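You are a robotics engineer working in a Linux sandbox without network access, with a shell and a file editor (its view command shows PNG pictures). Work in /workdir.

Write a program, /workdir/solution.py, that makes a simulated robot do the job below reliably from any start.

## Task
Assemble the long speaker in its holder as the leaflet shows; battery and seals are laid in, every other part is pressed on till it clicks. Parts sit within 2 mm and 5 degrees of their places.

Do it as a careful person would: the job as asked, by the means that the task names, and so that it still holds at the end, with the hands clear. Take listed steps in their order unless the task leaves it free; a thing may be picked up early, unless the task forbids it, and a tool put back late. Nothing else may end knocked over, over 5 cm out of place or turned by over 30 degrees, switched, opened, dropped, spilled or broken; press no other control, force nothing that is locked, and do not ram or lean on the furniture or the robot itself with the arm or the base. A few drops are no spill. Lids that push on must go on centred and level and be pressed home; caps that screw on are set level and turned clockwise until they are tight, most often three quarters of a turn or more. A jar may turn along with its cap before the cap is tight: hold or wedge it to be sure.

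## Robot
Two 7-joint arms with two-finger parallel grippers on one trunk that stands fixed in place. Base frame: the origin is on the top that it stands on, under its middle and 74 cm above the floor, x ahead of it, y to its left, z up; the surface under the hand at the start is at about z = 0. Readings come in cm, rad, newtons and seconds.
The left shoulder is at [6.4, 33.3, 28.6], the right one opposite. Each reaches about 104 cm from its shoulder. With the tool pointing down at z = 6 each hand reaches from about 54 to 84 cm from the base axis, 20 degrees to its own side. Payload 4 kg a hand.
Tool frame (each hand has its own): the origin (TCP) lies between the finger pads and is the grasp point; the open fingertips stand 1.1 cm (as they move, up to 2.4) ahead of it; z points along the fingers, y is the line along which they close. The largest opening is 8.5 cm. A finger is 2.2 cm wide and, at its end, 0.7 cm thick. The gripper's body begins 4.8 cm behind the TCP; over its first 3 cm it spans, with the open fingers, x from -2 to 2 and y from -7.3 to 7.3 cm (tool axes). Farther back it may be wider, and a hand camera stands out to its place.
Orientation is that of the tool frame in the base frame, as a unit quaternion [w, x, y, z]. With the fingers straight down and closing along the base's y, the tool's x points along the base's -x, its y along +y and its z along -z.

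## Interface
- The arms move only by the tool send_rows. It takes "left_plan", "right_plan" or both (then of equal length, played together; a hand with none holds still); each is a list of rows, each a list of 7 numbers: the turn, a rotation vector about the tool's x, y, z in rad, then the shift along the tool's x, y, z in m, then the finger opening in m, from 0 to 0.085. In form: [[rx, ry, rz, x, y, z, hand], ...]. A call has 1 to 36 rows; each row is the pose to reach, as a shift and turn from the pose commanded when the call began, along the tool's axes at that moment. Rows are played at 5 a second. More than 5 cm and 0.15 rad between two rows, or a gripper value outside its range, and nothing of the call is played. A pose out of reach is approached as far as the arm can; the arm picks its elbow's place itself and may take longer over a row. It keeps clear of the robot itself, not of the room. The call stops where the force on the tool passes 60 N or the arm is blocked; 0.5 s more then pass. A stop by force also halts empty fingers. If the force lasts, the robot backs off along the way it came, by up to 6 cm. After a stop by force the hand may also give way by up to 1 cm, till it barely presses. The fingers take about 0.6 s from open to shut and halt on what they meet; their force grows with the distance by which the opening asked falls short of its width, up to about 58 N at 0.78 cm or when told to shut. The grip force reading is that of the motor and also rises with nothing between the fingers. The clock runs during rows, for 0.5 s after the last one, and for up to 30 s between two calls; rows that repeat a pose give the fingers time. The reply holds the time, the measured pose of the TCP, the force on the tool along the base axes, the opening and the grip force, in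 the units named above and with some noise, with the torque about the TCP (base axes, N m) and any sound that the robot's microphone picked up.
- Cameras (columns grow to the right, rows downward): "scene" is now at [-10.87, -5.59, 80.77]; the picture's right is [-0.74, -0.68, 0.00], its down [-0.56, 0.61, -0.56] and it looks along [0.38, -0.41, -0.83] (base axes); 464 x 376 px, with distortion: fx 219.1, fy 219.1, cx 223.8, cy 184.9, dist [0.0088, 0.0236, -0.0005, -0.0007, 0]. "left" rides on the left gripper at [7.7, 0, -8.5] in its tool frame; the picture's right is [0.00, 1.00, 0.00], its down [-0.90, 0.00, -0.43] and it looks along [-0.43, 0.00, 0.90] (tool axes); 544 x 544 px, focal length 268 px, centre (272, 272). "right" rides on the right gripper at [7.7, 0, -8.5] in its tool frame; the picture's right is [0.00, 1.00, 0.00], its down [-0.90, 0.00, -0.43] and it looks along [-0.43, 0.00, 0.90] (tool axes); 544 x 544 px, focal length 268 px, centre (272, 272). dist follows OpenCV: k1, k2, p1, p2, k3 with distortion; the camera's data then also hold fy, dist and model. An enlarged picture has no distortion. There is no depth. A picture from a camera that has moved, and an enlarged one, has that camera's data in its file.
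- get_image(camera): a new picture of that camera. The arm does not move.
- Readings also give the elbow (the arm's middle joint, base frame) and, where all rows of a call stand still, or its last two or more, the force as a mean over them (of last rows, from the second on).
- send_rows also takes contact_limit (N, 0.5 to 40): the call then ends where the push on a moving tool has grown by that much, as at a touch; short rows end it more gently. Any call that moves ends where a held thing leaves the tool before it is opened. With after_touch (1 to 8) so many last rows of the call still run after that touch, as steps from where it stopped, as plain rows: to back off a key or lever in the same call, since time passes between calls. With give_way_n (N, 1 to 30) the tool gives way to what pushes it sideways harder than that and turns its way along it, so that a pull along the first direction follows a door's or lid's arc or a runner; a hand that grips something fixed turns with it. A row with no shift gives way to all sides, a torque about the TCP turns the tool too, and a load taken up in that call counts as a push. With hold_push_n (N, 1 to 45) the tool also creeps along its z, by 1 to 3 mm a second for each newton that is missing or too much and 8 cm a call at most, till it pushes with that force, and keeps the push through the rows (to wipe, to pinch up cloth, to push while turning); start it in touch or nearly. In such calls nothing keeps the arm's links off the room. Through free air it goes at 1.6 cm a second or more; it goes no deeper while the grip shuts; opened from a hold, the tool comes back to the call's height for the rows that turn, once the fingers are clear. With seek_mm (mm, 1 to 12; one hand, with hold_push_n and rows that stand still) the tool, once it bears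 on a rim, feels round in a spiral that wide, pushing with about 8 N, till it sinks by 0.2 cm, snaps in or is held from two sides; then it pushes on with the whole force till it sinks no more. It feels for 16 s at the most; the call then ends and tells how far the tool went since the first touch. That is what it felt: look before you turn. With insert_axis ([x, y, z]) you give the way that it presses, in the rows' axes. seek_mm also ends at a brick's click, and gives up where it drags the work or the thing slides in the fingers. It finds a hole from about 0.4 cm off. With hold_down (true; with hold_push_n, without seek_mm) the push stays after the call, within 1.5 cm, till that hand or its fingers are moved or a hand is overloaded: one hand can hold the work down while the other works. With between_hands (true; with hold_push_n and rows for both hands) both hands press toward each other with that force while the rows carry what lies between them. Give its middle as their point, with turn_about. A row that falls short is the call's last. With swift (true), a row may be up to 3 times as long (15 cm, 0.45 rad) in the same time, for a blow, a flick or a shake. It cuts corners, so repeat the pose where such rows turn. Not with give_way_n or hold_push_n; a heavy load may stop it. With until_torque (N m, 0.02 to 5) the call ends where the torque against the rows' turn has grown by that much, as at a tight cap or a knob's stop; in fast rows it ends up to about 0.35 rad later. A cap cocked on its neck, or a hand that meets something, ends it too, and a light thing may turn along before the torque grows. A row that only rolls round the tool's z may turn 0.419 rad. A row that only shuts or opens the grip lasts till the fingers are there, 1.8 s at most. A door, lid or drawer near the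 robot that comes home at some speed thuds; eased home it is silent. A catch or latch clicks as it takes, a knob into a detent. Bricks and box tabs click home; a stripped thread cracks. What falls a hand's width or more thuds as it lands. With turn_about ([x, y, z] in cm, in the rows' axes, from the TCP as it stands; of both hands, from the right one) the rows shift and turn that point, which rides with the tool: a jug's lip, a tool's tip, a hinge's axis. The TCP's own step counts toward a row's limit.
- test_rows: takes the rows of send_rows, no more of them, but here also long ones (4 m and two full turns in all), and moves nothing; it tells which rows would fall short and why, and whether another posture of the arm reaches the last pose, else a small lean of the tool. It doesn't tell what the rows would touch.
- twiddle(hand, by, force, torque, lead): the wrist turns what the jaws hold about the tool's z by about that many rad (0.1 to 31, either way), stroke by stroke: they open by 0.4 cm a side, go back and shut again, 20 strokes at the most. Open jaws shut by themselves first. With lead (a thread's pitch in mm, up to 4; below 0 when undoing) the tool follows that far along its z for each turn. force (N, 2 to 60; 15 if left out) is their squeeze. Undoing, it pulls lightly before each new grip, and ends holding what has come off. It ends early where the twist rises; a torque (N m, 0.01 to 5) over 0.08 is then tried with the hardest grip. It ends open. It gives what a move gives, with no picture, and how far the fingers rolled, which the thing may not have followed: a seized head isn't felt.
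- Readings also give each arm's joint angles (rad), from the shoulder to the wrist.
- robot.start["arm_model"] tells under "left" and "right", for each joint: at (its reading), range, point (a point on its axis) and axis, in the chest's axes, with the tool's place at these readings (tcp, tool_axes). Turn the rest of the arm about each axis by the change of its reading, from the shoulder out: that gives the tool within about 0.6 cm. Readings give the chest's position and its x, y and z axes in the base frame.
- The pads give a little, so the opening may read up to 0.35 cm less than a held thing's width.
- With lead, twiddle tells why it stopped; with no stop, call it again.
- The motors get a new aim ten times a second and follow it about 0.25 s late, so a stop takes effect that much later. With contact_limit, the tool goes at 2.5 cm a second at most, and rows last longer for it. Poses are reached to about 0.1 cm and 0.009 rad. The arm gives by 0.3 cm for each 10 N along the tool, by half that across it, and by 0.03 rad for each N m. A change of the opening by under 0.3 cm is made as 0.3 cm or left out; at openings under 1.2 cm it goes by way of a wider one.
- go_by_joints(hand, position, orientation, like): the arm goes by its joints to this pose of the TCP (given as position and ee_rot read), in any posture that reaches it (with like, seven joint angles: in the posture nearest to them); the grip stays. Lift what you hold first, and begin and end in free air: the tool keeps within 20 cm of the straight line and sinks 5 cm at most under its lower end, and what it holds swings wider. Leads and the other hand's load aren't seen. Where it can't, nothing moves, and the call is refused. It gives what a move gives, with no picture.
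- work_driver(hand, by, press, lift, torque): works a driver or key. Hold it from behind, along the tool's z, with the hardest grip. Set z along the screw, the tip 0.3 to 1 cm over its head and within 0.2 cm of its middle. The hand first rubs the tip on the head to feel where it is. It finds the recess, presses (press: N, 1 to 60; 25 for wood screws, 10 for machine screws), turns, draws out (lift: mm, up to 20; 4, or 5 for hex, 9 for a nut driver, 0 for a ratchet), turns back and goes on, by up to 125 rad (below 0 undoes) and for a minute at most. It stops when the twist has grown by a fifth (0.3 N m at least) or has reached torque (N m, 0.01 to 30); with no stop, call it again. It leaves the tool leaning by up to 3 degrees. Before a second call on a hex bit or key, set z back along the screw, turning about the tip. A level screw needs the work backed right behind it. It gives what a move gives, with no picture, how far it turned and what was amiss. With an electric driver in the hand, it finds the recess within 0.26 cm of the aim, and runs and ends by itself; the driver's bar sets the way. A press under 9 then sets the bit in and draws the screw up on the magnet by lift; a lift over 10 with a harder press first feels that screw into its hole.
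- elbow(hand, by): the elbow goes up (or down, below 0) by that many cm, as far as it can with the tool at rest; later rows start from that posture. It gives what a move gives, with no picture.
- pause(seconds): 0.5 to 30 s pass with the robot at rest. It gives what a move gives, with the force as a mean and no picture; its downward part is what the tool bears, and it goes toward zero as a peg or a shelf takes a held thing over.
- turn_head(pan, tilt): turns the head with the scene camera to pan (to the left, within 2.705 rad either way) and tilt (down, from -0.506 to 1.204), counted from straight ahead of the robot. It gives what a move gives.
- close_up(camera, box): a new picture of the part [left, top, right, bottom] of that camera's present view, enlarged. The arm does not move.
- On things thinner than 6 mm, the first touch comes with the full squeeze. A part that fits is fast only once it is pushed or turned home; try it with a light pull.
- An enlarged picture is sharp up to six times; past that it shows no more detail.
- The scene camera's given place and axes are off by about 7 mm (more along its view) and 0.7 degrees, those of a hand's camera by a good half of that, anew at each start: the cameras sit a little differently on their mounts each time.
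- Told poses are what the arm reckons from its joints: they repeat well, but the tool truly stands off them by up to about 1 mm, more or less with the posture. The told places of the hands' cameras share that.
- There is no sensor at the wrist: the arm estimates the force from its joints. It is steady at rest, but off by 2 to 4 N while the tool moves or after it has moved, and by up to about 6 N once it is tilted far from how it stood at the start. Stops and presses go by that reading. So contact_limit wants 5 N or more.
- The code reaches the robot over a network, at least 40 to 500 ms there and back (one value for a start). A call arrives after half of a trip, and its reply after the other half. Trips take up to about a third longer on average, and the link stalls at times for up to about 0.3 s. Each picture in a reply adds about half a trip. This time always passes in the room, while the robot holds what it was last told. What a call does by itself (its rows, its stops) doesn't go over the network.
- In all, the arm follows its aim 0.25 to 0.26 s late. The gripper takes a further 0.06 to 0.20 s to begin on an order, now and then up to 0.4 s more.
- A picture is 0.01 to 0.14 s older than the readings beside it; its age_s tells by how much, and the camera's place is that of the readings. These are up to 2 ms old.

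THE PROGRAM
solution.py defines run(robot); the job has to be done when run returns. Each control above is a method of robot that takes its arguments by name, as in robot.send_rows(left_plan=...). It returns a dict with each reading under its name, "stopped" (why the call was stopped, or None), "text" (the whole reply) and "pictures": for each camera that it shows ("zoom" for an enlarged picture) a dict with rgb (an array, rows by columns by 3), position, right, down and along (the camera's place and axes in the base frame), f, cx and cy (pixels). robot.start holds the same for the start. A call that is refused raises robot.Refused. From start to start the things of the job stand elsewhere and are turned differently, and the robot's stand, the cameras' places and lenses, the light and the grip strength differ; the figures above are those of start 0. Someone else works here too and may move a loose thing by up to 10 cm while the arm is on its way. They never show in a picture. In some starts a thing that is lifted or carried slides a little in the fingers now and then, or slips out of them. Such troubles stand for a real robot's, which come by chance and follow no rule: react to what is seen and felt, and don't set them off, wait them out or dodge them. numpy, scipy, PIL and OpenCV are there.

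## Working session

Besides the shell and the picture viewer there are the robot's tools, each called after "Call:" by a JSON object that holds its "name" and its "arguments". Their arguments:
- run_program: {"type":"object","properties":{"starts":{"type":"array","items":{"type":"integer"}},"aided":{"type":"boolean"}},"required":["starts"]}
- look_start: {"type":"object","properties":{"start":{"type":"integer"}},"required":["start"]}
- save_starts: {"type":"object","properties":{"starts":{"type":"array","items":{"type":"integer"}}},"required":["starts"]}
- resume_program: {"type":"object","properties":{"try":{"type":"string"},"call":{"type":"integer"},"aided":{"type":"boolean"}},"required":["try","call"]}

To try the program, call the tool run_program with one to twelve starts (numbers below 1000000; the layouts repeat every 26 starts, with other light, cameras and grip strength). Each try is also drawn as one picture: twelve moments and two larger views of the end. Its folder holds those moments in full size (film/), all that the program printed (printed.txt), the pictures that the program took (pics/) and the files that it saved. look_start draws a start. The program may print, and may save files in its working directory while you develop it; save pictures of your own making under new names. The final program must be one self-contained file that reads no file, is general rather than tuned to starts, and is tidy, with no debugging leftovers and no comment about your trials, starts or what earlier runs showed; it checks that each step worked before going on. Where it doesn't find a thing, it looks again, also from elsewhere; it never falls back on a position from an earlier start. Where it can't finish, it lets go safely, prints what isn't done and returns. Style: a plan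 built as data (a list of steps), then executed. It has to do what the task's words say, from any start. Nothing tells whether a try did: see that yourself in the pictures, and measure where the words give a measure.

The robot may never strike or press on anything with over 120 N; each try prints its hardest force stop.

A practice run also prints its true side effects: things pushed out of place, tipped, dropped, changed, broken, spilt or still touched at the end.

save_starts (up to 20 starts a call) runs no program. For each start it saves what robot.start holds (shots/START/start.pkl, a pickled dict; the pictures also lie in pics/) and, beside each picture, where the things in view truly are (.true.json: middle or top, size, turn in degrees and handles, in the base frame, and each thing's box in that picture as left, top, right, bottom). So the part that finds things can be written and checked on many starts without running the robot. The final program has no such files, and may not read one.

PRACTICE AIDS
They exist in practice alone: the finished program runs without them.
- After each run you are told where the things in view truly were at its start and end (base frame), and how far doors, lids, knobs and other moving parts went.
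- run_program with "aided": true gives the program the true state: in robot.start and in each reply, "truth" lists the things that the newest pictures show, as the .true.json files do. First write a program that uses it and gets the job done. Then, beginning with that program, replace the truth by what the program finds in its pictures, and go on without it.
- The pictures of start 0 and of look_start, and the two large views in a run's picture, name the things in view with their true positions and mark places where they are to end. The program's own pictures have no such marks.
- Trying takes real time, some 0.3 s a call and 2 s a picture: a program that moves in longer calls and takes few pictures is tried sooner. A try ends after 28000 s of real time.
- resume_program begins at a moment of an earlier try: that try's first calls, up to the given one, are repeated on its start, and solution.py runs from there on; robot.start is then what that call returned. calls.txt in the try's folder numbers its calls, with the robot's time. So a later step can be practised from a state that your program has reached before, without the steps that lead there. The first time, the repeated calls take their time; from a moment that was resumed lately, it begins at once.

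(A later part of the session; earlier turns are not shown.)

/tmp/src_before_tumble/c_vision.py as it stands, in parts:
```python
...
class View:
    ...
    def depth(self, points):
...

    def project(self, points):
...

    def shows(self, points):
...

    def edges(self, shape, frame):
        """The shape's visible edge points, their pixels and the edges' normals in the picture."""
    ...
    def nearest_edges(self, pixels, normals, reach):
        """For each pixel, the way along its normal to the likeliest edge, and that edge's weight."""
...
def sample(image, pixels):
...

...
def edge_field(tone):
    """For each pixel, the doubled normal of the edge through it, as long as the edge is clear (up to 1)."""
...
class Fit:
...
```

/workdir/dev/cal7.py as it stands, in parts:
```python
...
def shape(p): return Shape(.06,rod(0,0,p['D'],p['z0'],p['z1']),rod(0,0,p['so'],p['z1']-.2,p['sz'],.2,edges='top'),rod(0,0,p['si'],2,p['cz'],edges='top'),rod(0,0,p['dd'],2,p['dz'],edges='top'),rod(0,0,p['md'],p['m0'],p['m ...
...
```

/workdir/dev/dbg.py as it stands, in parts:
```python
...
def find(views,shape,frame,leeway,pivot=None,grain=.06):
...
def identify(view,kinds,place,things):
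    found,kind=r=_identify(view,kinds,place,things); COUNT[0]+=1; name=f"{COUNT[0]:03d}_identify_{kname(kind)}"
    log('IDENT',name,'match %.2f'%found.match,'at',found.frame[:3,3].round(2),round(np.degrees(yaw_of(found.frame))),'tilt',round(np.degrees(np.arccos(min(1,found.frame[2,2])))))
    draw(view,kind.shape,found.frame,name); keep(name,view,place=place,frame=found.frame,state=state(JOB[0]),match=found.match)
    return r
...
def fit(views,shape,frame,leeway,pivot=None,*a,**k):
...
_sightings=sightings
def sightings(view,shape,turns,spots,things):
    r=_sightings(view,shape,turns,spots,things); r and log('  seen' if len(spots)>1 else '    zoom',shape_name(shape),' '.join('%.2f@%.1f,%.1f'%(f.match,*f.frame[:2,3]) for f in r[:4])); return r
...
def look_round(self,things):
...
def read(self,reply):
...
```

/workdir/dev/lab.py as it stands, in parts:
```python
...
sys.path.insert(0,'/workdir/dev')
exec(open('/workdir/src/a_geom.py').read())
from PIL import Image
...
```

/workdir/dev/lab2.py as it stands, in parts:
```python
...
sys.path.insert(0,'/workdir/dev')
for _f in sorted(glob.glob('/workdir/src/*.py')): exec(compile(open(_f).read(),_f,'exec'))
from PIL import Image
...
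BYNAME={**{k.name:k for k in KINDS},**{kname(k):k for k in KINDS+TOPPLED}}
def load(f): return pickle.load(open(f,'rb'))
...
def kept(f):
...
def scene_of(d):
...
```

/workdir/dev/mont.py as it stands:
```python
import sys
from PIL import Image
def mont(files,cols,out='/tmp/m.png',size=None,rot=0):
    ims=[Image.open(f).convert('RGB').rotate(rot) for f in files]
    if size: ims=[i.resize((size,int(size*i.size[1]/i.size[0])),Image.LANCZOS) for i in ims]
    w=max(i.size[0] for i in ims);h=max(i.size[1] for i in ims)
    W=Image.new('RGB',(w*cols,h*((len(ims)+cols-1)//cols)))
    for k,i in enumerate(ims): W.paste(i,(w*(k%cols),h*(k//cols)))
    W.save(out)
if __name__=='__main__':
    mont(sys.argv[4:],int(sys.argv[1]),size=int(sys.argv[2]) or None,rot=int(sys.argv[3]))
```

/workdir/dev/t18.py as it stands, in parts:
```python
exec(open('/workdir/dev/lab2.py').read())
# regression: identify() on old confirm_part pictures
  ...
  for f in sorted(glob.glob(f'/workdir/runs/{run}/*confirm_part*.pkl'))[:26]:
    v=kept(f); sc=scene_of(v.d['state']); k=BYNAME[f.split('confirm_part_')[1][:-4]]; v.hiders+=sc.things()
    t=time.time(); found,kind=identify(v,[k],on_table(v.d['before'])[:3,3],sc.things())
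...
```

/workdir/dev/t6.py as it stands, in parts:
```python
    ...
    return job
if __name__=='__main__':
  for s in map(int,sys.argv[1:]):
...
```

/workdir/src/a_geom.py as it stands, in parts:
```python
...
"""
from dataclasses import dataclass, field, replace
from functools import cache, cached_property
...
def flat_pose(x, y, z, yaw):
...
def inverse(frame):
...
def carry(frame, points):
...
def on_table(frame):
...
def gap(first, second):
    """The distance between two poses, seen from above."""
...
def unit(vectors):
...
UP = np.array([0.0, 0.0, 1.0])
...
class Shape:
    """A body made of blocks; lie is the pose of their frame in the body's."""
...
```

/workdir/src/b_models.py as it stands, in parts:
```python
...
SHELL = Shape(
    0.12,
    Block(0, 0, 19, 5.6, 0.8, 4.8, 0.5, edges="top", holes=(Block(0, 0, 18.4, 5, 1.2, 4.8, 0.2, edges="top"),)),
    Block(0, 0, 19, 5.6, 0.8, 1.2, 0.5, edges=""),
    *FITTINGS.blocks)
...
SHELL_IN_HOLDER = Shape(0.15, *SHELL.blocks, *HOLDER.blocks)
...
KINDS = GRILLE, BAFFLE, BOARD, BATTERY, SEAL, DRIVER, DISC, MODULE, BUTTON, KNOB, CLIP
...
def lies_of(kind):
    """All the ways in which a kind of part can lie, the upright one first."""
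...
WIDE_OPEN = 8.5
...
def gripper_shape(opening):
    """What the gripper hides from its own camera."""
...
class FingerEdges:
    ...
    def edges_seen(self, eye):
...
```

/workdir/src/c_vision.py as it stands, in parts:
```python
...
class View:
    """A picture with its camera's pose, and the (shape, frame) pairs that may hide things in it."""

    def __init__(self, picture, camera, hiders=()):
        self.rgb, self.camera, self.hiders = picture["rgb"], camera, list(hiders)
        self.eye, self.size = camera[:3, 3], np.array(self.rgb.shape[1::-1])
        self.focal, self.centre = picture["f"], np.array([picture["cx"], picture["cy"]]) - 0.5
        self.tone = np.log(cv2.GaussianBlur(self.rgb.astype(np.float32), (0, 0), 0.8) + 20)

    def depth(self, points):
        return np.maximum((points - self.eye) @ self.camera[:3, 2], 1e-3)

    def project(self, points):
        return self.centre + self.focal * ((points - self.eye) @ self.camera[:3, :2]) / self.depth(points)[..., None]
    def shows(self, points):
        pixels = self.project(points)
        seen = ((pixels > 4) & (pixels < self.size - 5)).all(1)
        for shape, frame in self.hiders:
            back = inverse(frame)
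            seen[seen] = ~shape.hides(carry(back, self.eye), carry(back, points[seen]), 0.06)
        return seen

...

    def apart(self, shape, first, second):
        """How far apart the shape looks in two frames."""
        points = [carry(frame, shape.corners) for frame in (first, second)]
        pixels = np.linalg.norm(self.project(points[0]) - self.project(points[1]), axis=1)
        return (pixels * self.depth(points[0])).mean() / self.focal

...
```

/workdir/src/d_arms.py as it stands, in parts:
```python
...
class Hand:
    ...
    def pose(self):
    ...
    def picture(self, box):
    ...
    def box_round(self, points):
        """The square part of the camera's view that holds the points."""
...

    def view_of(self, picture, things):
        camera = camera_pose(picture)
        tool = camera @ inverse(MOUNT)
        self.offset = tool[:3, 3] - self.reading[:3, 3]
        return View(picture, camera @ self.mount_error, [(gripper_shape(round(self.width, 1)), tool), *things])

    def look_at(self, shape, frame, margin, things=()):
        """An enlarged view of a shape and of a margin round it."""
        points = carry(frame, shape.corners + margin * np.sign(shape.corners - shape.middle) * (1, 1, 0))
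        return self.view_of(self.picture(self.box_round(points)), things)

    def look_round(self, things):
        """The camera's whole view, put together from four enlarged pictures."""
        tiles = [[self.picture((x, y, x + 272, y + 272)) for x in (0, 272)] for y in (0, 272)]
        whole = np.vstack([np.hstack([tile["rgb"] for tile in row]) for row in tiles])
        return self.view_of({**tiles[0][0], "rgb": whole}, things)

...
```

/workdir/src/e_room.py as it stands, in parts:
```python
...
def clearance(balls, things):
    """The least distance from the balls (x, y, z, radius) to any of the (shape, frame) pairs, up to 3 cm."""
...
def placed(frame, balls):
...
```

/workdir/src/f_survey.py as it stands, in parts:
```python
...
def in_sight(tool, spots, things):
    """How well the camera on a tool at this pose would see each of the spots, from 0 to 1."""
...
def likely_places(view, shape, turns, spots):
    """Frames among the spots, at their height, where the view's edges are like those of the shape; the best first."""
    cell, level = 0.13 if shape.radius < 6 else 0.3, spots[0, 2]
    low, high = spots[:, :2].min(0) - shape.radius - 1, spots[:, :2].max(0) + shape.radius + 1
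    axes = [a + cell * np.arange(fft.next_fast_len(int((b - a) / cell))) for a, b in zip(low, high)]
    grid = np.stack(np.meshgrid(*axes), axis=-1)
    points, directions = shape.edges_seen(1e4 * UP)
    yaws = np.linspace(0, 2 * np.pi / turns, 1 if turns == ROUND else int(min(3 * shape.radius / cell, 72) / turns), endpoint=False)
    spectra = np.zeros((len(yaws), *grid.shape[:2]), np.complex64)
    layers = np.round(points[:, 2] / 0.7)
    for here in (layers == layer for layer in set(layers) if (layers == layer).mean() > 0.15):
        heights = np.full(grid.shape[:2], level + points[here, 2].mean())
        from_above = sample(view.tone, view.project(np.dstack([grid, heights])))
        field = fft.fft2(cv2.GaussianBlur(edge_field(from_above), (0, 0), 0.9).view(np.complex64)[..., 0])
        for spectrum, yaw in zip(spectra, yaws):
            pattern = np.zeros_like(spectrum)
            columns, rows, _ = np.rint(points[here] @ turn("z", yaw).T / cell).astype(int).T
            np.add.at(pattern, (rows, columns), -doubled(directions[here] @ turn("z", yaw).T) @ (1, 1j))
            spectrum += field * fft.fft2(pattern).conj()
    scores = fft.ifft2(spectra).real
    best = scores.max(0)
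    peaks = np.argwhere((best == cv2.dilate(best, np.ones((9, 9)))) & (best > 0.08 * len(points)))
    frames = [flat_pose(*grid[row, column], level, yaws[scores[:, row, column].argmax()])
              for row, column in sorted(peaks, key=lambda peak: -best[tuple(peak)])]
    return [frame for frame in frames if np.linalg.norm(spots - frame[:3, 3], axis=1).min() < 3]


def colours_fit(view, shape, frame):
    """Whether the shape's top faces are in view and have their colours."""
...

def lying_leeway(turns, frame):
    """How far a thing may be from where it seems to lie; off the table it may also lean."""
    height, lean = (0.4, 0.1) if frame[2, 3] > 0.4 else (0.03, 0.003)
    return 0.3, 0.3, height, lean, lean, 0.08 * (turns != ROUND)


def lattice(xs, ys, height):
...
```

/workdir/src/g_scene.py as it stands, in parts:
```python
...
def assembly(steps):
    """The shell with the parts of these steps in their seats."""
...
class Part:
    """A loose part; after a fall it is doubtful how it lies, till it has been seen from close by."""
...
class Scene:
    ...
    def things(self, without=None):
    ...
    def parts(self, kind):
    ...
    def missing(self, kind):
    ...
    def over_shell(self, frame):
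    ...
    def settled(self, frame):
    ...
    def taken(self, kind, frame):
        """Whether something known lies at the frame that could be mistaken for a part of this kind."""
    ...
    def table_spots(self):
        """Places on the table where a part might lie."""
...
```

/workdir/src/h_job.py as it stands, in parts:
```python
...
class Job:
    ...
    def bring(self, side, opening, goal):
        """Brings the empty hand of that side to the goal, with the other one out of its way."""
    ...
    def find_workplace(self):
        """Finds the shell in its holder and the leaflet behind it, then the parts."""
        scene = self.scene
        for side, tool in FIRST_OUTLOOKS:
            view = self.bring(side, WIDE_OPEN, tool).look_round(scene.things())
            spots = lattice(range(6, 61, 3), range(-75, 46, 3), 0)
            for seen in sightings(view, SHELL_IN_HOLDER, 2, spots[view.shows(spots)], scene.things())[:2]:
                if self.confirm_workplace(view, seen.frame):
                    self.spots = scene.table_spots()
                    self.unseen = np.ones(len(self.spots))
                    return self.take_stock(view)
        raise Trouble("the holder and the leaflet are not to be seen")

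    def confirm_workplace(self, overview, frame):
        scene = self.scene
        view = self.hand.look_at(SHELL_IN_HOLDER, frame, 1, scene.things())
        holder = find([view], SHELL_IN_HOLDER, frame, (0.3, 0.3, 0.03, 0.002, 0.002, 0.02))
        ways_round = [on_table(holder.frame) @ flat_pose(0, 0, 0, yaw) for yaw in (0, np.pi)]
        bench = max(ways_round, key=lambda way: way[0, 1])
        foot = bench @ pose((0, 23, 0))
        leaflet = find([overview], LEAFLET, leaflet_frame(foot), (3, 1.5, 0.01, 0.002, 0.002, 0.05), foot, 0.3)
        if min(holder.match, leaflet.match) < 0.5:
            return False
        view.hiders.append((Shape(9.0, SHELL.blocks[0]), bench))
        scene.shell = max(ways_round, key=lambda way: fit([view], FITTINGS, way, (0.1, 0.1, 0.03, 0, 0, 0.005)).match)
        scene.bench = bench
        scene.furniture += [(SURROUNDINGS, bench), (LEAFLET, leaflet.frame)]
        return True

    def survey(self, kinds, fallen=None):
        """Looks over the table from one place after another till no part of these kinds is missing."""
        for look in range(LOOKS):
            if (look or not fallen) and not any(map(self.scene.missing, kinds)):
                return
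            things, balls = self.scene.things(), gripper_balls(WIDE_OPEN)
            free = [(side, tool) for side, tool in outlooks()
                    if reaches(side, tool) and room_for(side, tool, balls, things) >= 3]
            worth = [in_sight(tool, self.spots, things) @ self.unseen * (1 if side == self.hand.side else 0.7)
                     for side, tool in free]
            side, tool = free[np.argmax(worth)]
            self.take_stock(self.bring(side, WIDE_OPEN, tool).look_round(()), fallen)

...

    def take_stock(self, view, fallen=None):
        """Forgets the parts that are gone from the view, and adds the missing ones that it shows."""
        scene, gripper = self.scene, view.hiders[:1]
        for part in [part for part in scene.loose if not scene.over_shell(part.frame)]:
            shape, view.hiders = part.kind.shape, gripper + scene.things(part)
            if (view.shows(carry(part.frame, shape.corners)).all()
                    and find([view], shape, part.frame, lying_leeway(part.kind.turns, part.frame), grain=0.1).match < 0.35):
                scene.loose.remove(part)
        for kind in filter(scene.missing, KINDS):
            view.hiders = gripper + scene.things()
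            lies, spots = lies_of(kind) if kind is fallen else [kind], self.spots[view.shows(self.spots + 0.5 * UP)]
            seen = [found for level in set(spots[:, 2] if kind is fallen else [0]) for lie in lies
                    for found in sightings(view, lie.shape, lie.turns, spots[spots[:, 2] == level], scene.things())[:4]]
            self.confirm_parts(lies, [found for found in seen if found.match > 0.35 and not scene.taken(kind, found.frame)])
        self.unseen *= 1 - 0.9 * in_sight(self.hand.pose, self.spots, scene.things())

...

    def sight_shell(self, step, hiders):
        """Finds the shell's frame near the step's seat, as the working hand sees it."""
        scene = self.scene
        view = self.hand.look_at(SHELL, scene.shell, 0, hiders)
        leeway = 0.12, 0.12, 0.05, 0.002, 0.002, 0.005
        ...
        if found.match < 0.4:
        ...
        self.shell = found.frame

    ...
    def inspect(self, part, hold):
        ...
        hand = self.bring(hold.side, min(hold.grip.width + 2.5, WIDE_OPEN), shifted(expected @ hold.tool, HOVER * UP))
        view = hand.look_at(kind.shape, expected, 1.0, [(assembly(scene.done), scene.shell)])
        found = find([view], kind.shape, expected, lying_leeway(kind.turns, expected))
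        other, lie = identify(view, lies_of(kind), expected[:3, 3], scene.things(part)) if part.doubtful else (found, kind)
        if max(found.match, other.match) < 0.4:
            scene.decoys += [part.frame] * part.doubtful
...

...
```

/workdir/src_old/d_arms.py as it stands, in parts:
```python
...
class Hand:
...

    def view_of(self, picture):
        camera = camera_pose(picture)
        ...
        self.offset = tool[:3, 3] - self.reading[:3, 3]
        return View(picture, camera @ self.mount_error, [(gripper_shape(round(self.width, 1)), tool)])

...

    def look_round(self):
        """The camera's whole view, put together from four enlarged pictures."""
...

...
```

```bash
cd /workdir && cat > dev/t19.py <<'E'
exec(open('/workdir/dev/lab2.py').read())
def evid(v,shape,frame,knee=.06,tol=.15):
    total=len(shape.edges_seen(carry(inverse(frame),v.eye))[0])
    pts,px,n=v.edges(shape,frame)
    if len(pts)<3: return 0,0,0
    size=np.median(v.depth(pts))/v.focal
    fresh=np.ones(len(pts),bool)
    for sh,fr in v.hiders[1:]:
        if clearance(np.array([[*frame[:3,3],shape.radius]]),[(sh,fr)])<3 and sh.spacing<1:
            _,q,m=v.edges(sh,fr)
            if len(q):
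                d=px[:,None]-q[None]
                fresh&=~((np.linalg.norm(d,axis=2)<.2/size)&(np.abs((d*m[None]).sum(2))<tol/size)&(np.abs(n@m.T)>.9)).any(1)
    if fresh.sum()<3: return 0,0,0
    g,w=v.nearest_edges(px[fresh],n[fresh],max(.02/size,1.))
    s=.06*w/(1-w); w2=s/(s+.02)
    n=n[fresh]
    def dirmin(w):
        A=(n.T*w)@n; B=n.T@n+.03*len(n)*np.eye(2)
        return np.linalg.eigvals(np.linalg.solve(B,A)).real.min()
    k=min(1,fresh.sum()/(.6*total))
    return w.mean()*k, w2.mean()*k, dirmin(w2)*k
if __name__=='__main__':
  for pat in sys.argv[1:]:
    for f in sorted(glob.glob(f'/workdir/runs/{pat}.pkl')):
        v=kept(f); sc=scene_of(v.d['state']); name=os.path.basename(f)[4:-4]
        for p in ('identify_','inspect_','confirm_part_','take_'): name=name.replace(p,'')
        k=BYNAME[name]; sc.loose=[p for p in sc.loose if gap(p.frame,v.d['frame'])>2.5]; v.hiders+=sc.things()
        print(f[14:-4].ljust(45),v.d['frame'][:3,3].round(1),'%.2f'%v.d['match'],'-> %.2f %.2f %.2f'%evid(v,k.shape,v.d['frame']))
E
python dev/t19.py '041_start29/*identify*' '041_start29/*inspect*' '037_start29/*confirm_part*' '037_start32/*take_clip' '040*/*inspect*'
```

```text
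041_start29/003_identify_clip                 [ 25.5 -49.5   1.4] 0.75 -> 0.01 0.02 0.00
041_start29/005_identify_clip2                [ 25.5 -51.7   2.3] 0.43 -> 0.08 0.17 0.07
041_start29/008_identify_clip                 [ 33.  -44.    1.1] 0.55 -> 0.07 0.09 0.00
041_start29/009_identify_clip1                [ 18. -26.  -0.] 0.47 -> 0.47 0.64 0.51
041_start29/010_identify_clip3                [ 24.9 -30.3   1. ] 0.49 -> 0.02 0.03 0.00
041_start29/011_identify_clip3                [ 24.8 -44.4   1. ] 0.49 -> 0.16 0.18 0.02
041_start29/012_identify_clip2                [ 25.4 -48.8   1.4] 0.45 -> 0.06 0.11 0.09
041_start29/013_identify_clip                 [ 33.  -41.    1.2] 0.60 -> 0.02 0.03 0.00
041_start29/015_identify_clip3                [ 32.6 -44.2   2.2] 0.29 -> 0.13 0.21 0.03
041_start29/020_identify_clip2                [ 32.7 -35.8   0.7] 0.56 -> 0.29 0.37 0.27
041_start29/021_identify_clip1                [ 18.1 -26.   -0. ] 0.53 -> 0.53 0.68 0.57
041_start29/022_identify_clip2                [ 25.2 -30.3   0.1] 0.52 -> 0.08 0.12 0.04
041_start29/023_identify_clip3                [ 26.5 -50.2   1.2] 0.56 -> 0.11 0.16 0.05
041_start29/024_identify_clip2                [ 32.7 -49.2   0.8] 0.52 -> 0.15 0.22 0.09
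041_start29/025_identify_clip                 [ 25.5 -38.1   1.3] 0.60 -> 0.01 0.02 0.00
041_start29/027_identify_clip3                [ 27.2 -36.    1.5] 0.53 -> 0.37 0.46 0.21
041_start29/030_identify_clip3                [ 25.7 -35.9   1.2] 0.61 -> 0.08 0.10 0.07
041_start29/031_identify_clip3                [ 26.1 -29.2   1.3] 0.51 -> 0.07 0.09 0.08
041_start29/032_identify_clip2                [ 32.6 -49.3   0.6] 0.51 -> 0.16 0.21 0.07
041_start29/033_identify_clip1                [ 18. -26.  -0.] 0.53 -> 0.52 0.68 0.57
041_start29/034_identify_clip2                [ 32.7 -44.7   1. ] 0.50 -> 0.17 0.23 0.08
041_start29/035_identify_clip2                [ 32.6 -31.8   0.5] 0.64 -> 0.18 0.24 0.13
041_start29/037_identify_clip                 [ 32.6 -31.8   0.5] 0.00 -> 0.05 0.10 0.04
041_start29/004_inspect_clip                  [ 25.  -49.9   1. ] 0.32 -> 0.09 0.16 0.08
041_start29/006_inspect_clip2                 [ 25.6 -52.2   2.4] 0.33 -> 0.14 0.26 0.13
041_start29/014_inspect_clip                  [ 33.1 -40.9   1.2] 0.43 -> 0.00 0.00 0.00
041_start29/017_inspect_clip                  [ 32.9 -40.5   2.5] 0.53 -> 0.23 0.33 0.03
041_start29/026_inspect_clip                  [ 25.2 -37.7   1.5] 0.43 -> 0.31 0.36 0.05
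041_start29/028_inspect_clip3                 [ 27.  -35.6   1.5] 0.32 -> 0.29 0.40 0.27
041_start29/036_inspect_clip2                 [ 32.7 -31.9  -0.1] 0.48 -> 0.14 0.19 0.08
041_start29/040_inspect_clip2                 [ 32.7 -31.8  -0.1] 0.41 -> 0.06 0.10 0.05
037_start29/006_confirm_part_grille           [ 34.9 -65.3   0. ] 0.77 -> 0.77 0.90 0.79
037_start29/007_confirm_part_baffle           [ 39.4 -38.3   0. ] 0.55 -> 0.55 0.75 0.65
037_start29/008_confirm_part_baffle           [ 39.4 -38.3   0. ] 0.34 -> 0.34 0.48 0.33
037_start29/009_confirm_part_board            [ 38.2 -17.9  -0. ] 0.52 -> 0.52 0.73 0.69
037_start29/010_confirm_part_board            [ 38.2 -17.8  -0. ] 0.28 -> 0.28 0.43 0.33
037_start29/011_confirm_part_seal             [ 16.4 -77.7  -0. ] 0.71 -> 0.71 0.87 0.80
037_start29/012_confirm_part_driver           [ 26.4 -74.5  -0. ] 0.57 -> 0.54 0.72 0.66
037_start29/013_confirm_part_driver           [ 13.8 -42.2  -0. ] 0.55 -> 0.53 0.71 0.66
037_start29/014_confirm_part_bass_disc        [ 10.7 -64.8  -0. ] 0.56 -> 0.56 0.74 0.68
037_start29/015_confirm_part_module           [ 29.8 -22.9  -0. ] 0.52 -> 0.50 0.66 0.56
037_start29/016_confirm_part_button           [ 28.1 -63.1   0. ] 0.63 -> 0.63 0.81 0.75
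037_start29/017_confirm_part_knob             [ 43.9 -53.3  -0. ] 0.54 -> 0.54 0.74 0.67
037_start29/018_confirm_part_clip             [ 14.5 -32.6   0. ] 0.59 -> 0.60 0.77 0.58
037_start29/020_confirm_part_seal             [ 51.9 -70.2   0. ] 0.67 -> 0.67 0.85 0.77
037_start29/024_confirm_part_battery          [ 21.  -22.3   0. ] 0.70 -> 0.69 0.81 0.72
037_start29/041_confirm_part_clip             [ 18.2 -26.    0. ] 0.41 -> 0.36 0.49 0.33
037_start29/043_confirm_part_clip             [ 18.1 -25.9   0. ] 0.41 -> 0.36 0.53 0.46
037_start29/046_confirm_part_clip             [ 18.1 -26.1   0. ] 0.38 -> 0.33 0.45 0.34
037_start29/050_confirm_part_clip             [ 67.8 -62.   -0. ] 0.41 -> 0.42 0.58 0.30
037_start29/051_confirm_part_clip             [ 18.  -25.9   0. ] 0.39 -> 0.35 0.52 0.45
037_start29/052_confirm_part_clip             [ 19.1 -25.9   0. ] 0.25 -> 0.23 0.34 0.21
037_start29/054_confirm_part_clip             [ 18.3 -25.9   0. ] 0.35 -> 0.32 0.46 0.37
037_start29/055_confirm_part_clip             [ 28.2 -12.1  -0. ] 0.21 -> 0.25 0.35 0.14
037_start32/027_take_clip                     [23.   5.1 -0. ] 0.74 -> 0.74 0.87 0.73
037_start32/032_take_clip                     [19.6 -6.5  5.7] 0.21 -> 0.13 0.25 0.20
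040_start31/001_inspect_seal                  [ 17.1 -29.8   0. ] 0.76 -> 0.76 0.90 0.84
040_start31/007_inspect_seal                  [ 5.8 -7.8  0. ] 0.74 -> 0.74 0.89 0.83
040_start31/013_inspect_driver                [ 32.  -16.7  -0. ] 0.61 -> 0.61 0.79 0.74
040_start31/017_inspect_driver                [ -2.3 -44.1  -0.1] 0.73 -> 0.74 0.88 0.81
040_start31/019_inspect_driver                [ 30.9 -18.   -0. ] 0.68 -> 0.68 0.85 0.80
040_start31/023_inspect_bass_disc             [  8.6 -20.7  -0. ] 0.62 -> 0.62 0.80 0.70
040_start31/027_inspect_button                [ 40.1 -43.2   0. ] 0.71 -> 0.71 0.86 0.80
040_start31/031_inspect_knob                  [  2.7 -23.   -0. ] 0.59 -> 0.59 0.76 0.64
040_start31/035_inspect_grille                [ 26.4 -38.1  -0. ] 0.84 -> 0.84 0.94 0.84
```

```bash
cd /workdir && cat dev/sub.py && cat > /tmp/e.py <<'E'
import sys; sys.path.insert(0,'/workdir/dev')
def sub(p,a,b):
    s=open('/workdir/src/'+p).read(); assert s.count(a)==1,(p,a,s.count(a)); open('/workdir/src/'+p,'w').write(s.replace(a,b))
sub('a_geom.py',"from dataclasses import","from copy import copy\nfrom dataclasses import")
sub('c_vision.py','''    """A picture with its camera's pose, and the (shape, frame) pairs that may hide things in it."""

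    def __init__(self, picture, camera, hiders=()):
        self.rgb, self.camera, self.hiders = picture["rgb"], camera, list(hiders)
''','''    """A picture with its camera's pose, and the known (shape, frame) pairs that may hide things in it."""

    def __init__(self, picture, camera, known=()):
        self.rgb, self.camera, self.known, self.mask = picture["rgb"], camera, list(known), None
''')
sub('c_vision.py','''    def depth(self, points):''','''    def among(self, things):
        """The same view with more things known."""
        view = copy(self)
        view.known, view.mask = self.known + list(things), None
        return view

    def depth(self, points):''')
sub('c_vision.py',"for shape, frame in self.hiders:","for shape, frame in self.known:")
sub('c_vision.py','''    def apart(self''','''    def unexplained(self, pixels):
        """Which of the pixels are away from the edges of the known things."""
        if self.mask is None:
            self.mask = np.ones(self.tone.shape[:2], np.float32)
            for shape, frame in self.known:
                points = carry(frame, shape.edges_seen(carry(inverse(frame), self.eye))[0])
                points = points[self.shows(points + 0.2 * unit(self.eye - points))]
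                for pixel, depth in zip(np.rint(self.project(points)).astype(int).tolist(), self.depth(points)):
                    cv2.circle(self.mask, pixel, round(0.16 * self.focal / depth), 0, -1)
        return sample(self.mask, pixels) > 0.5

    def evidence(self, shape, frame):
        """How much of the shape the unexplained edges bear out, from 0 to 1, in the direction where that is least."""
        points, pixels, normals = self.edges(shape, frame)
        fresh = self.unexplained(pixels[None])[0] if len(points) else []
        if sum(fresh) < 6:
            return 0.0
        pixels, normals = pixels[fresh], normals[fresh]
        weights = self.nearest_edges(pixels, normals, max(0.02 * self.focal / np.median(self.depth(points)), 1.0))[1]
        found = (normals.T * (3 * weights / (1 + 2 * weights))) @ normals
        expected = normals.T @ normals + 0.03 * len(normals) * np.eye(2)
        share = len(normals) / len(shape.edges_seen(carry(inverse(frame), self.eye))[0])
        return np.linalg.eigvals(np.linalg.solve(expected, found)).real.min() * min(share / 0.6, 1)

    def apart(self''')
sub('f_survey.py','''        from_above = sample(view.tone, view.project(np.dstack([grid, heights])))
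        field = fft.fft2(cv2.GaussianBlur(edge_field(from_above), (0, 0), 0.9).view(np.complex64)[..., 0])
''','''        pixels = view.project(np.dstack([grid, heights]))
        edges = edge_field(sample(view.tone, pixels)) * view.unexplained(pixels)[..., None]
        field = fft.fft2(cv2.GaussianBlur(edges, (0, 0), 0.9).view(np.complex64)[..., 0])
''')
s=open('/workdir/src/f_survey.py').read()
a,b=s.index('def sightings('),s.index('def lying_leeway')
s=s[:a]+'''def sightings(view, shape, turns, spots):
    """Fits of the shape to unknown things that the view shows lying among the spots; the best borne out first."""
    if len(spots) == 0:
        return []
    frames = (frame for frame in likely_places(view, shape, turns, spots)
              if clearance(placed(frame, np.array([[0, 0, 0.6, 0]])), view.known) > 0.3 and colours_fit(view, shape, frame))
    frames = [fit([view], shape, frame, lying_leeway(turns, frame), reach=0.3).frame for frame in islice(frames, 6)]
    return sorted((Fit(frame, view.evidence(shape, frame)) for frame in frames), key=lambda found: -found.match)


def locate(view, kind, frame):
    """Fits the kind to what lies near the frame, and tells how well the view bears that out."""
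    frame = find([view], kind.shape, frame, lying_leeway(kind.turns, frame)).frame
    return Fit(frame, view.evidence(kind.shape, frame))


def identify(view, kinds, place):
    """The best fit of any of the kinds to what lies near the place, and that kind."""
    fits = [(locate(view, kind, seen.frame @ flat_pose(0, 0, 0, yaw)), kind)
            for kind in kinds for seen in sightings(view, kind.shape, kind.turns, place[None])[:1]
            for yaw in ((0, np.pi) if kind.turns == 1 else (0,))]
    return max(fits, key=lambda pair: pair[0].match, default=(Fit(pose(place), 0.0), kinds[0]))


'''+s[b:]
open('/workdir/src/f_survey.py','w').write(s)
sub('d_arms.py','''    def view_of(self, picture, things):''','''    def view_of(self, picture):''')
sub('d_arms.py',"[(gripper_shape(round(self.width, 1)), tool), *things])","[(gripper_shape(round(self.width, 1)), tool)])")
sub('d_arms.py',"return self.view_of(self.picture(self.box_round(points)), things)","return self.view_of(self.picture(self.box_round(points))).among(things)")
sub('d_arms.py',"def look_round(self, things):","def look_round(self):")
sub('d_arms.py','''"rgb": whole}, things)''','''"rgb": whole})''')
sub('h_job.py','''            view = self.bring(side, WIDE_OPEN, tool).look_round(scene.things())
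            spots = lattice(range(6, 61, 3), range(-75, 46, 3), 0)
            for seen in sightings(view, SHELL_IN_HOLDER, 2, spots[view.shows(spots)], scene.things())[:2]:
                if self.confirm_workplace(view, seen.frame):
                    self.spots = scene.table_spots()
                    self.unseen = np.ones(len(self.spots))
                    return self.take_stock(view)
''','''            overview = self.bring(side, WIDE_OPEN, tool).look_round()
            view, spots = overview.among(scene.things()), lattice(range(6, 61, 3), range(-75, 46, 3), 0)
            for seen in sightings(view, SHELL_IN_HOLDER, 2, spots[view.shows(spots)])[:2]:
                if self.confirm_workplace(view, seen.frame):
                    self.spots = scene.table_spots()
                    self.unseen = np.ones(len(self.spots))
                    return self.take_stock(overview)
''')
sub('h_job.py',"view.hiders.append((Shape(9.0, SHELL.blocks[0]), bench))","view = view.among([(Shape(9.0, SHELL.blocks[0]), bench)])")
sub('h_job.py',".look_round(()), fallen)",".look_round(), fallen)")
s=open('/workdir/src/h_job.py').read()
a,b=s.index('    def take_stock('),s.index('    def sight_shell(')
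s=s[:a]+'''    def take_stock(self, overview, fallen=None):
        """Forgets the parts that are gone from the view, and adds the missing ones that it shows."""
        scene = self.scene
        for part in [part for part in scene.loose if not scene.over_shell(part.frame)]:
            view = overview.among(scene.things(part))
            if view.shows(carry(part.frame, part.kind.shape.corners)).all() and locate(view, part.kind, part.frame).match < 0.3:
                scene.loose.remove(part)
        for kind in filter(scene.missing, KINDS):
            view = overview.among(scene.things())
            lies, spots = lies_of(kind) if kind is fallen else [kind], self.spots[view.shows(self.spots + 0.5 * UP)]
            seen = [found for level in set(spots[:, 2] if kind is fallen else [0]) for lie in lies
                    for found in sightings(view, lie.shape, lie.turns, spots[spots[:, 2] == level])[:4]]
            self.confirm_parts(lies, [found for found in seen if found.match > 0.3 and not scene.taken(kind, found.frame)])
        self.unseen *= 1 - 0.9 * in_sight(self.hand.pose, self.spots, scene.things())

    def confirm_parts(self, lies, seen):
        """Takes an enlarged look at each of the likeliest sightings, and keeps the best ones as parts."""
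        scene, kind, looks = self.scene, lies[0], []
        while seen and len(looks) < 6 and scene.missing(kind):
            frame = max(seen, key=lambda found: found.match).frame
            seen = [found for found in seen if gap(found.frame, frame) > 1.5]
            view = self.hand.look_at(kind.shape, frame, 1.5, scene.things())
            looks.append(identify(view, lies, scene.settled(frame)[:3, 3]))
            least = 0.65 if seen and len(looks) < 6 else 0.45
            for found, lie in sorted(looks, key=lambda look: -look[0].match):
                if found.match > least and scene.missing(kind) and not scene.taken(kind, found.frame):
                    scene.loose.append(Part(lie, scene.settled(found.frame), doubtful=len(lies) > 1))

'''+s[b:]
open('/workdir/src/h_job.py','w').write(s)
sub('h_job.py','''        view = hand.look_at(kind.shape, expected, 1.0, [(assembly(scene.done), scene.shell)])
        found = find([view], kind.shape, expected, lying_leeway(kind.turns, expected))
        other, lie = identify(view, lies_of(kind), expected[:3, 3], scene.things(part)) if part.doubtful else (found, kind)
''','''        view = hand.look_at(kind.shape, expected, 1.0, scene.things(part))
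        found = locate(view, kind, expected)
        other, lie = identify(view, lies_of(kind), expected[:3, 3]) if part.doubtful else (found, kind)
''')
sub('h_job.py',"def sight_shell(self, step, hiders):","def sight_shell(self, step, things):")
sub('h_job.py',"self.hand.look_at(SHELL, scene.shell, 0, hiders)","self.hand.look_at(SHELL, scene.shell, 0, things)")
E
python /tmp/e.py && sed -i 's/\.hiders/.known/g' dev/dbg.py dev/t1[689].py && grep -n "hiders" src/*.py; cat dev/t11.py | head -40; ls runs/033_start0
```

```text
def sub(f,a,b):
    f='/workdir/'+f; s=open(f).read(); assert s.count(a)==1,(f,s.count(a),a); open(f,'w').write(s.replace(a,b))
def between(f,a,b,new):
    """replace from a (incl.) up to b (excl.)"""
    f='/workdir/'+f; s=open(f).read(); assert s.count(a)==1,(f,s.count(a),a); i=s.index(a); j=s.index(b,i+1) if b else len(s); open(f,'w').write(s[:i]+new+s[j:])
exec(open('/workdir/dev/lab2.py').read())
NAMES={'long grille':GRILLE,'black baffle':BAFFLE,'circuit board':BOARD,'battery pack':BATTERY,'orange seal':SEAL,'bar driver':DRIVER,'silver bass disc':DISC,'red wireless module':MODULE,'orange power button':BUTTON,'ribbed volume knob':KNOB,'white battery clip':CLIP}
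for r in sorted(glob.glob('runs/033_start*/truth.pkl')):
    d=load(r); base=d['base']
    if '24' in r or '_start7' in r: d['leaf']=leaflet_frame(flat_pose(*((52.9,-50) if '24' in r else (62.6,-53.4)),0,-np.pi/2)@pose((0,-9.65,0)))
    for vf in sorted(glob.glob(r.replace('truth','v?'))):
        things=[(TRUNK,np.eye(4)),(SURROUNDINGS,base),(LEAFLET,d['leaf']),(SHELL,base),(HOLDER,base)]
        spots=carry(base,[(x,y,.5) for x in range(-28,49,3) for y in range(-28,29,3)])
        spots=spots[[clearance(np.array([[*p,0]]),things)>1 for p in spots]]
        v=kept(vf); v.hiders+=things; t=time.time(); sp=spots[v.shows(spots)]; out=[]
        for name,kind in NAMES.items():
            T=[x for x in d['truth'] if x['name']==name and x['centre'][1]<60]; o=[]
            F=sightings(v,kind.shape,kind.turns,sp,things); got=set()
            for f in F:
                e=[np.linalg.norm(f.frame[:2,3]-x['centre'][:2]) for x in T]; x=T[np.argmin(e)]
                ye=(np.degrees(yaw_of(f.frame))-x['yaw']+180/kind.turns)%(360/kind.turns)-180/kind.turns
                good=min(e)<.6 and abs(ye)<8
                if good: things.append((Shape(5.,replace(kind.shape.blocks[0],foot=0,holes=())),f.frame)); v.hiders.append((kind.shape,f.frame)); got.add(np.argmin(e))
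                o.append(('%d' if good else 'X%d' if min(e)>2 else 'x%d')%(f.match*100))
            o+=['MISS' for i,x in enumerate(T) if i not in got and v.shows(np.array([x['centre']])).all()]
            out.append(kind.name[:4]+' '+','.join(o))
        print(vf[14:-4],round(time.time()-t),' | '.join(out),flush=True)
calls.txt
film
film.png
pics
printed.txt
solution.py
truth.pkl
v0.pkl
v1.pkl
v2.pkl
```

```bash
cd /workdir && python - <<'E'
s=open('dev/t11.py').read()
s=s.replace("v=kept(vf); v.hiders+=things;","v=kept(vf).among(things);").replace("F=sightings(v,kind.shape,kind.turns,sp,things)","F=sightings(v,kind.shape,kind.turns,sp)")
s=s.replace("things.append((Shape(5.,replace(kind.shape.blocks[0],foot=0,holes=())),f.frame)); v.hiders.append((kind.shape,f.frame));","v=v.among([(kind.shape,f.frame)]);")
s=s.replace("for f in F:","for f in F:\n                if f.match<.2 and min(np.linalg.norm(f.frame[:2,3]-x['centre'][:2]) for x in T)>.6: continue")
s=s.replace("glob.glob('runs/033_start*/truth.pkl'))","glob.glob('runs/033_start*/truth.pkl'))[int(sys.argv[1])::2]")
open('dev/t11.py','w').write(s)
E
nproc; (OMP_NUM_THREADS=1 python dev/t11.py 0 > /tmp/a.txt 2>&1 & OMP_NUM_THREADS=1 python dev/t11.py 1 > /tmp/b.txt 2>&1; wait); cat /tmp/a.txt /tmp/b.txt
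```

```text
2
0/v0 14 gril 80,X25,X23 | baff 68,X44,X31,X23,X23,X20 | boar 76,X41,X21 | batt 80 | seal x69,x44,MISS,MISS | driv 78,73 | bass x70,X36,X35,X33,X24,MISS | modu 71,X31,X27 | butt 81 | knob x68,X41,X31,X30,X29,X20,MISS | clip 72,X39,X36,X35,X20
0/v1 18 gril 81,X21 | baff 65,X46,X24 | boar 73,X25,X20 | batt 81 | seal 82,74 | driv 71,71 | bass 71,X26 | modu 57 | butt 80 | knob 80,X30,X29,X22 | clip X33,X31,X26,X22,X22
0/v2 17 gril 63,X21,X20 | baff 63,X45,X22,X20 | boar X22 | batt MISS | seal 82,80 | driv 74,74 | bass 67,X32,X31,X29,X25 | modu 78 | butt 80,X44,X22 | knob X29,X25 | clip X36,X32,X30,MISS
21/v0 16 gril 81 | baff 64,X49,X28,X25,X22,X20 | boar  | batt MISS | seal 84,79 | driv 81,80 | bass 78,X55,X49,X40,X30 | modu x77,MISS | butt 84,x40 | knob 72,X62,X41,X37,X32,X28 | clip 74,X53,X41,X37,X25
21/v1 13 gril 79,X24,X20 | baff 69,X50,X21 | boar x76,X26,X20,MISS | batt MISS | seal 87,84 | driv 81 | bass X57,X48,X45,X34,X34 | modu 72 | butt 82,X60,X49,X39 | knob 67,X66,X55,X43,X28 | clip 81,X54,X21
21/v2 12 gril X21 | baff 49,X44,X26,X22 | boar 74,X27 | batt 80 | seal 85,84 | driv 79 | bass X43,X39,X31,X27 | modu 71 | butt 85,x39 | knob 76,x36,X22,X20 | clip 80
7/v0 12 gril 75,X28,X25,X22 | baff 71,X46,X28,X28,X26,X25 | boar 71,X26,X25,X23 | batt 69 | seal x66,MISS | driv 75 | bass x77,X38,X30,X24,X23,MISS | modu 75 | butt x82,x50,MISS | knob 67,x46,X40,X38,X35 | clip 79,X47,X43,X33,X29,X28
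7/v1 19 gril 82,X39 | baff 66,X48,X29,X28,X28,X25 | boar 74,X40,X34,X31,X27,X24 | batt 75 | seal 81,80 | driv 73,69 | bass 72,X33,X22,X20 | modu 77 | butt 86,X25,X22 | knob 72,X39,X37,X32,X31,X29 | clip X37,X27
7/v2 8 gril 82 | baff 68,X39,X22 | boar X29,X22,X20 | batt  | seal 83 | driv 77 | bass X20 | modu  | butt 79 | knob 74,x46,X33,X30,X25 | clip x69,X40,X27,MISS
16/v0 20 gril 80,X33,X30,X28,X27,X20 | baff 63,X55,X31,X27,X27,X25 | boar 71,X33,X31 | batt 80 | seal 82,75 | driv 73,72,X31,X23,X23 | bass 63,X53,X47,X42,X31 | modu 57,X24 | butt 84,x42,X24,X22,X21 | knob 60,X50,X45,X44,X38,X37 | clip 65,X31,x31,X30
16/v1 20 gril 66,X28,X25,X24 | baff 66,X53,X29,X26,X25,X21 | boar 71,X23,X22 | batt 78 | seal 82,60 | driv 77,72,X29,X26,X25 | bass 72,X48,X48,X30,X24,X22 | modu 74 | butt 82,X40 | knob X28,X26,X25,X24,X24,X23 | clip 63,X37,x36,X31
16/v2 16 gril 44,X20 | baff 70,X49,X26,X24,X23,X23 | boar 74,X35,X21 | batt 71,X35 | seal  | driv  | bass 70,X29,X24 | modu 71 | butt 84,X28,X21 | knob X36,X34,X29,X26,X26 | clip 79,X23
24/v0 15 gril 77,X54,X44,X24 | baff 71,X46,X36,X26,X21 | boar 71,X24,X23,X21 | batt X20 | seal x76,MISS | driv 73 | bass 76,X35,X32,X21,X21 | modu 77,X34,X26 | butt x82,X49,MISS | knob X34,X33,X29 | clip 68,X40,X39,X37,X37,x28
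24/v1 13 gril 71 | baff 71,X54,X41,X28,X22,X20 | boar 74,X38,X27,X27,X22 | batt 82,x43 | seal 84,84 | driv 77,73 | bass 71,X35,X31,X26,X20 | modu 79,X25 | butt 80,X35,X25 | knob 76,x42,X35,X31,X26 | clip X36,X30,X28,X27
24/v2 16 gril 84,X24,X23 | baff 66,X46,X34,X26,X23,X23 | boar 77,X30 | batt 77 | seal 83,82 | driv 74,73 | bass 70,X37,X36,X29,X29,X21 | modu 71 | butt 86,X23,X21 | knob 82,X38,X28,X24,X20 | clip X37,X30,X24,MISS
```

```bash
cd /workdir && ls shots/3 shots/3/pics | head -20; cat > dev/t18.py <<'E'
exec(open('/workdir/dev/lab2.py').read())
# regression: identify() on old confirm_part pictures
for run in sys.argv[1:]:
  seen=set()
  for f in sorted(glob.glob(f'/workdir/runs/{run}/*confirm_part*.pkl'))[:60]:
    d=load(f); k=BYNAME[f.split('confirm_part_')[1][:-4]]; key=(k.name,*np.round(d['before'][:2,3]/1.5),round(d['camera'][0,3]),round(d['camera'][1,3]))
    if key in seen: continue
    seen.add(key); sc=scene_of(d['state']); v=kept(f).among(sc.things())
    found,kind=identify(v,[k],on_table(v.d['before'])[:3,3])
    print(os.path.basename(f)[:3],k.name[:4],'%.2f->%.2f'%(v.d['match'],found.match),'' if gap(found.frame,v.d['frame'])<.3 else '(%.1f)'%gap(found.frame,v.d['frame']),end='| ',flush=True)
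  print()
E
(OMP_NUM_THREADS=1 python dev/t18.py 034_start26 035_start27 035_start28 037_start29 > /tmp/a.txt 2>&1 & OMP_NUM_THREADS=1 python dev/t18.py 036_start28 037_start30 037_start31 037_start32 > /tmp/b.txt 2>&1; wait); cat /tmp/a.txt /tmp/b.txt
```

```text
shots/3:
pics
start.pkl

shots/3/pics:
000_left.json
000_left.png
000_left.true.json
000_right.json
000_right.png
000_right.true.json
000_scene.json
000_scene.png
000_scene.true.json
006 gril 0.78->0.81 | 007 baff 0.61->0.73 | 009 boar 0.61->0.74 | 011 batt 0.71->0.80 | 012 seal 0.72->0.82 | 013 driv 0.63->0.73 | 014 driv 0.60->0.72 | 015 bass 0.60->0.67 | 016 modu 0.60->0.68 | 017 butt 0.71->0.81 | 018 knob 0.57->0.59 | 019 clip 0.59->0.64 | 021 seal 0.73->0.83 | 022 bass 0.58->0.69 | 
006 gril 0.75->0.81 | 007 baff 0.62->0.75 | 009 boar 0.61->0.73 | 011 seal 0.76->0.84 | 012 seal 0.76->0.82 | 013 driv 0.62->0.74 | 014 driv 0.63->0.70 | 015 bass 0.61->0.69 | 016 modu 0.64->0.72 | 017 butt 0.72->0.81 | 018 knob 0.59->0.61 | 019 clip 0.75->0.76 | 030 batt 0.67->0.78 | 031 seal 0.75->0.82 | 035 seal 0.76->0.83 | 049 seal 0.75->0.83 | 061 seal 0.77->0.83 | 064 seal 0.77->0.83 | 079 clip 0.33->0.29 (0.4)| 103 clip 0.40->0.51 | 118 clip 0.40->0.32 | 129 clip 0.39->0.33 (0.6)| 142 clip 0.35->0.16 | 169 clip 0.33->0.21 (1.4)| 179 clip 0.37->0.31 | 191 clip 0.40->0.40 | 203 clip 0.40->0.39 | 216 clip 0.39->0.33 | 228 clip 0.43->0.51 | 267 clip 0.40->0.40 | 268 clip 0.32->0.03 (2.0)| 361 clip 0.35->0.09 (1.3)| 374 clip 0.23->0.15 (3.1)| 
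006 gril 0.79->0.76 | 007 baff 0.63->0.73 | 009 boar 0.65->0.76 | 011 batt 0.74->0.81 | 012 seal 0.78->0.85 | 013 driv 0.67->0.76 | 014 driv 0.58->0.68 | 015 bass 0.65->0.74 | 016 modu 0.59->0.66 | 017 butt 0.74->0.81 | 018 knob 0.61->0.64 | 019 clip 0.58->0.65 | 028 seal 0.76->0.83 | 029 modu 0.62->0.60 | 042 seal 0.78->0.84 | 043 modu 0.61->0.70 | 044 modu 0.19->0.00 | 057 seal 0.79->0.84 | 058 modu 0.66->0.68 | 059 modu 0.56->0.31 (3.3)| 060 modu 0.28->0.31 (1.7)| 061 modu 0.27->0.00 | 066 seal 0.75->0.80 | 067 modu 0.66->0.55 | 074 seal 0.78->0.84 | 075 modu 0.62->0.66 | 086 batt 0.62->0.68 | 096 seal 0.77->0.83 | 097 modu 0.60->0.67 | 106 seal 0.76->0.83 | 107 modu 0.62->0.62 | 108 modu 0.21->0.00 | 119 seal 0.72->0.79 | 120 modu 0.56->0.60 | 144 seal 0.79->0.84 | 145 modu 0.61->0.70 | 146 modu 0.20->0.00 | 
006 gril 0.77->0.78 | 007 baff 0.55->0.65 | 009 boar 0.52->0.69 | 011 seal 0.71->0.80 | 012 driv 0.57->0.66 | 013 driv 0.55->0.66 | 014 bass 0.56->0.68 | 015 modu 0.52->0.57 | 016 butt 0.63->0.75 | 017 knob 0.54->0.67 | 018 clip 0.59->0.59 | 020 seal 0.67->0.77 | 024 batt 0.70->0.72 | 041 clip 0.41->0.32 | 043 clip 0.41->0.46 | 046 clip 0.38->0.34 | 050 clip 0.41->0.30 | 051 clip 0.39->0.45 | 052 clip 0.25->0.45 (1.0)| 054 clip 0.35->0.41 | 055 clip 0.21->0.21 | 

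006 gril 0.77->0.77 | 007 baff 0.58->0.69 | 009 boar 0.58->0.73 | 011 batt 0.62->0.70 | 012 seal 0.70->0.79 | 013 seal 0.70->0.79 | 014 driv 0.57->0.68 | 015 bass 0.61->0.68 | 016 modu 0.56->0.64 | 017 butt 0.66->0.76 | 018 knob 0.44->0.51 (1.7)| 019 knob 0.26->0.33 (2.8)| 020 knob 0.48->0.00 | 021 knob 0.48->0.00 (0.7)| 022 clip 0.56->0.67 | 024 driv 0.60->0.75 | 025 knob 0.53->0.59 | 045 modu 0.58->0.64 | 
006 gril 0.86->0.83 | 007 baff 0.61->0.69 | 009 boar 0.70->0.79 | 011 batt 0.76->0.83 | 012 seal 0.76->0.83 | 013 seal 0.79->0.85 | 014 driv 0.67->0.71 | 015 driv 0.65->0.77 | 016 bass 0.69->0.77 | 017 modu 0.67->0.71 | 018 butt 0.72->0.81 | 019 knob 0.62->0.68 | 020 clip 0.31->0.42 | 023 clip 0.64->0.75 | 057 seal 0.70->0.79 | 
006 gril 0.71->0.78 | 007 baff 0.66->0.75 | 009 boar 0.68->0.75 | 011 batt 0.72->0.82 | 012 seal 0.79->0.84 | 013 seal 0.79->0.84 | 014 driv 0.64->0.76 | 015 driv 0.65->0.78 | 016 bass 0.57->0.69 | 017 modu 0.62->0.72 | 018 butt 0.72->0.82 | 019 knob 0.61->0.74 | 020 clip 0.68->0.76 | 
```

```bash
cd /workdir && python dev/mont.py 4 360 0 runs/037_start30/018*.jpg runs/037_start30/020*.jpg runs/037_start30/025*.jpg runs/037_start31/020*.jpg runs/035_start27/103*.jpg runs/035_start28/067*.jpg runs/035_start28/059*.jpg runs/037_start29/050*.jpg
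```

```text
(no output)
```

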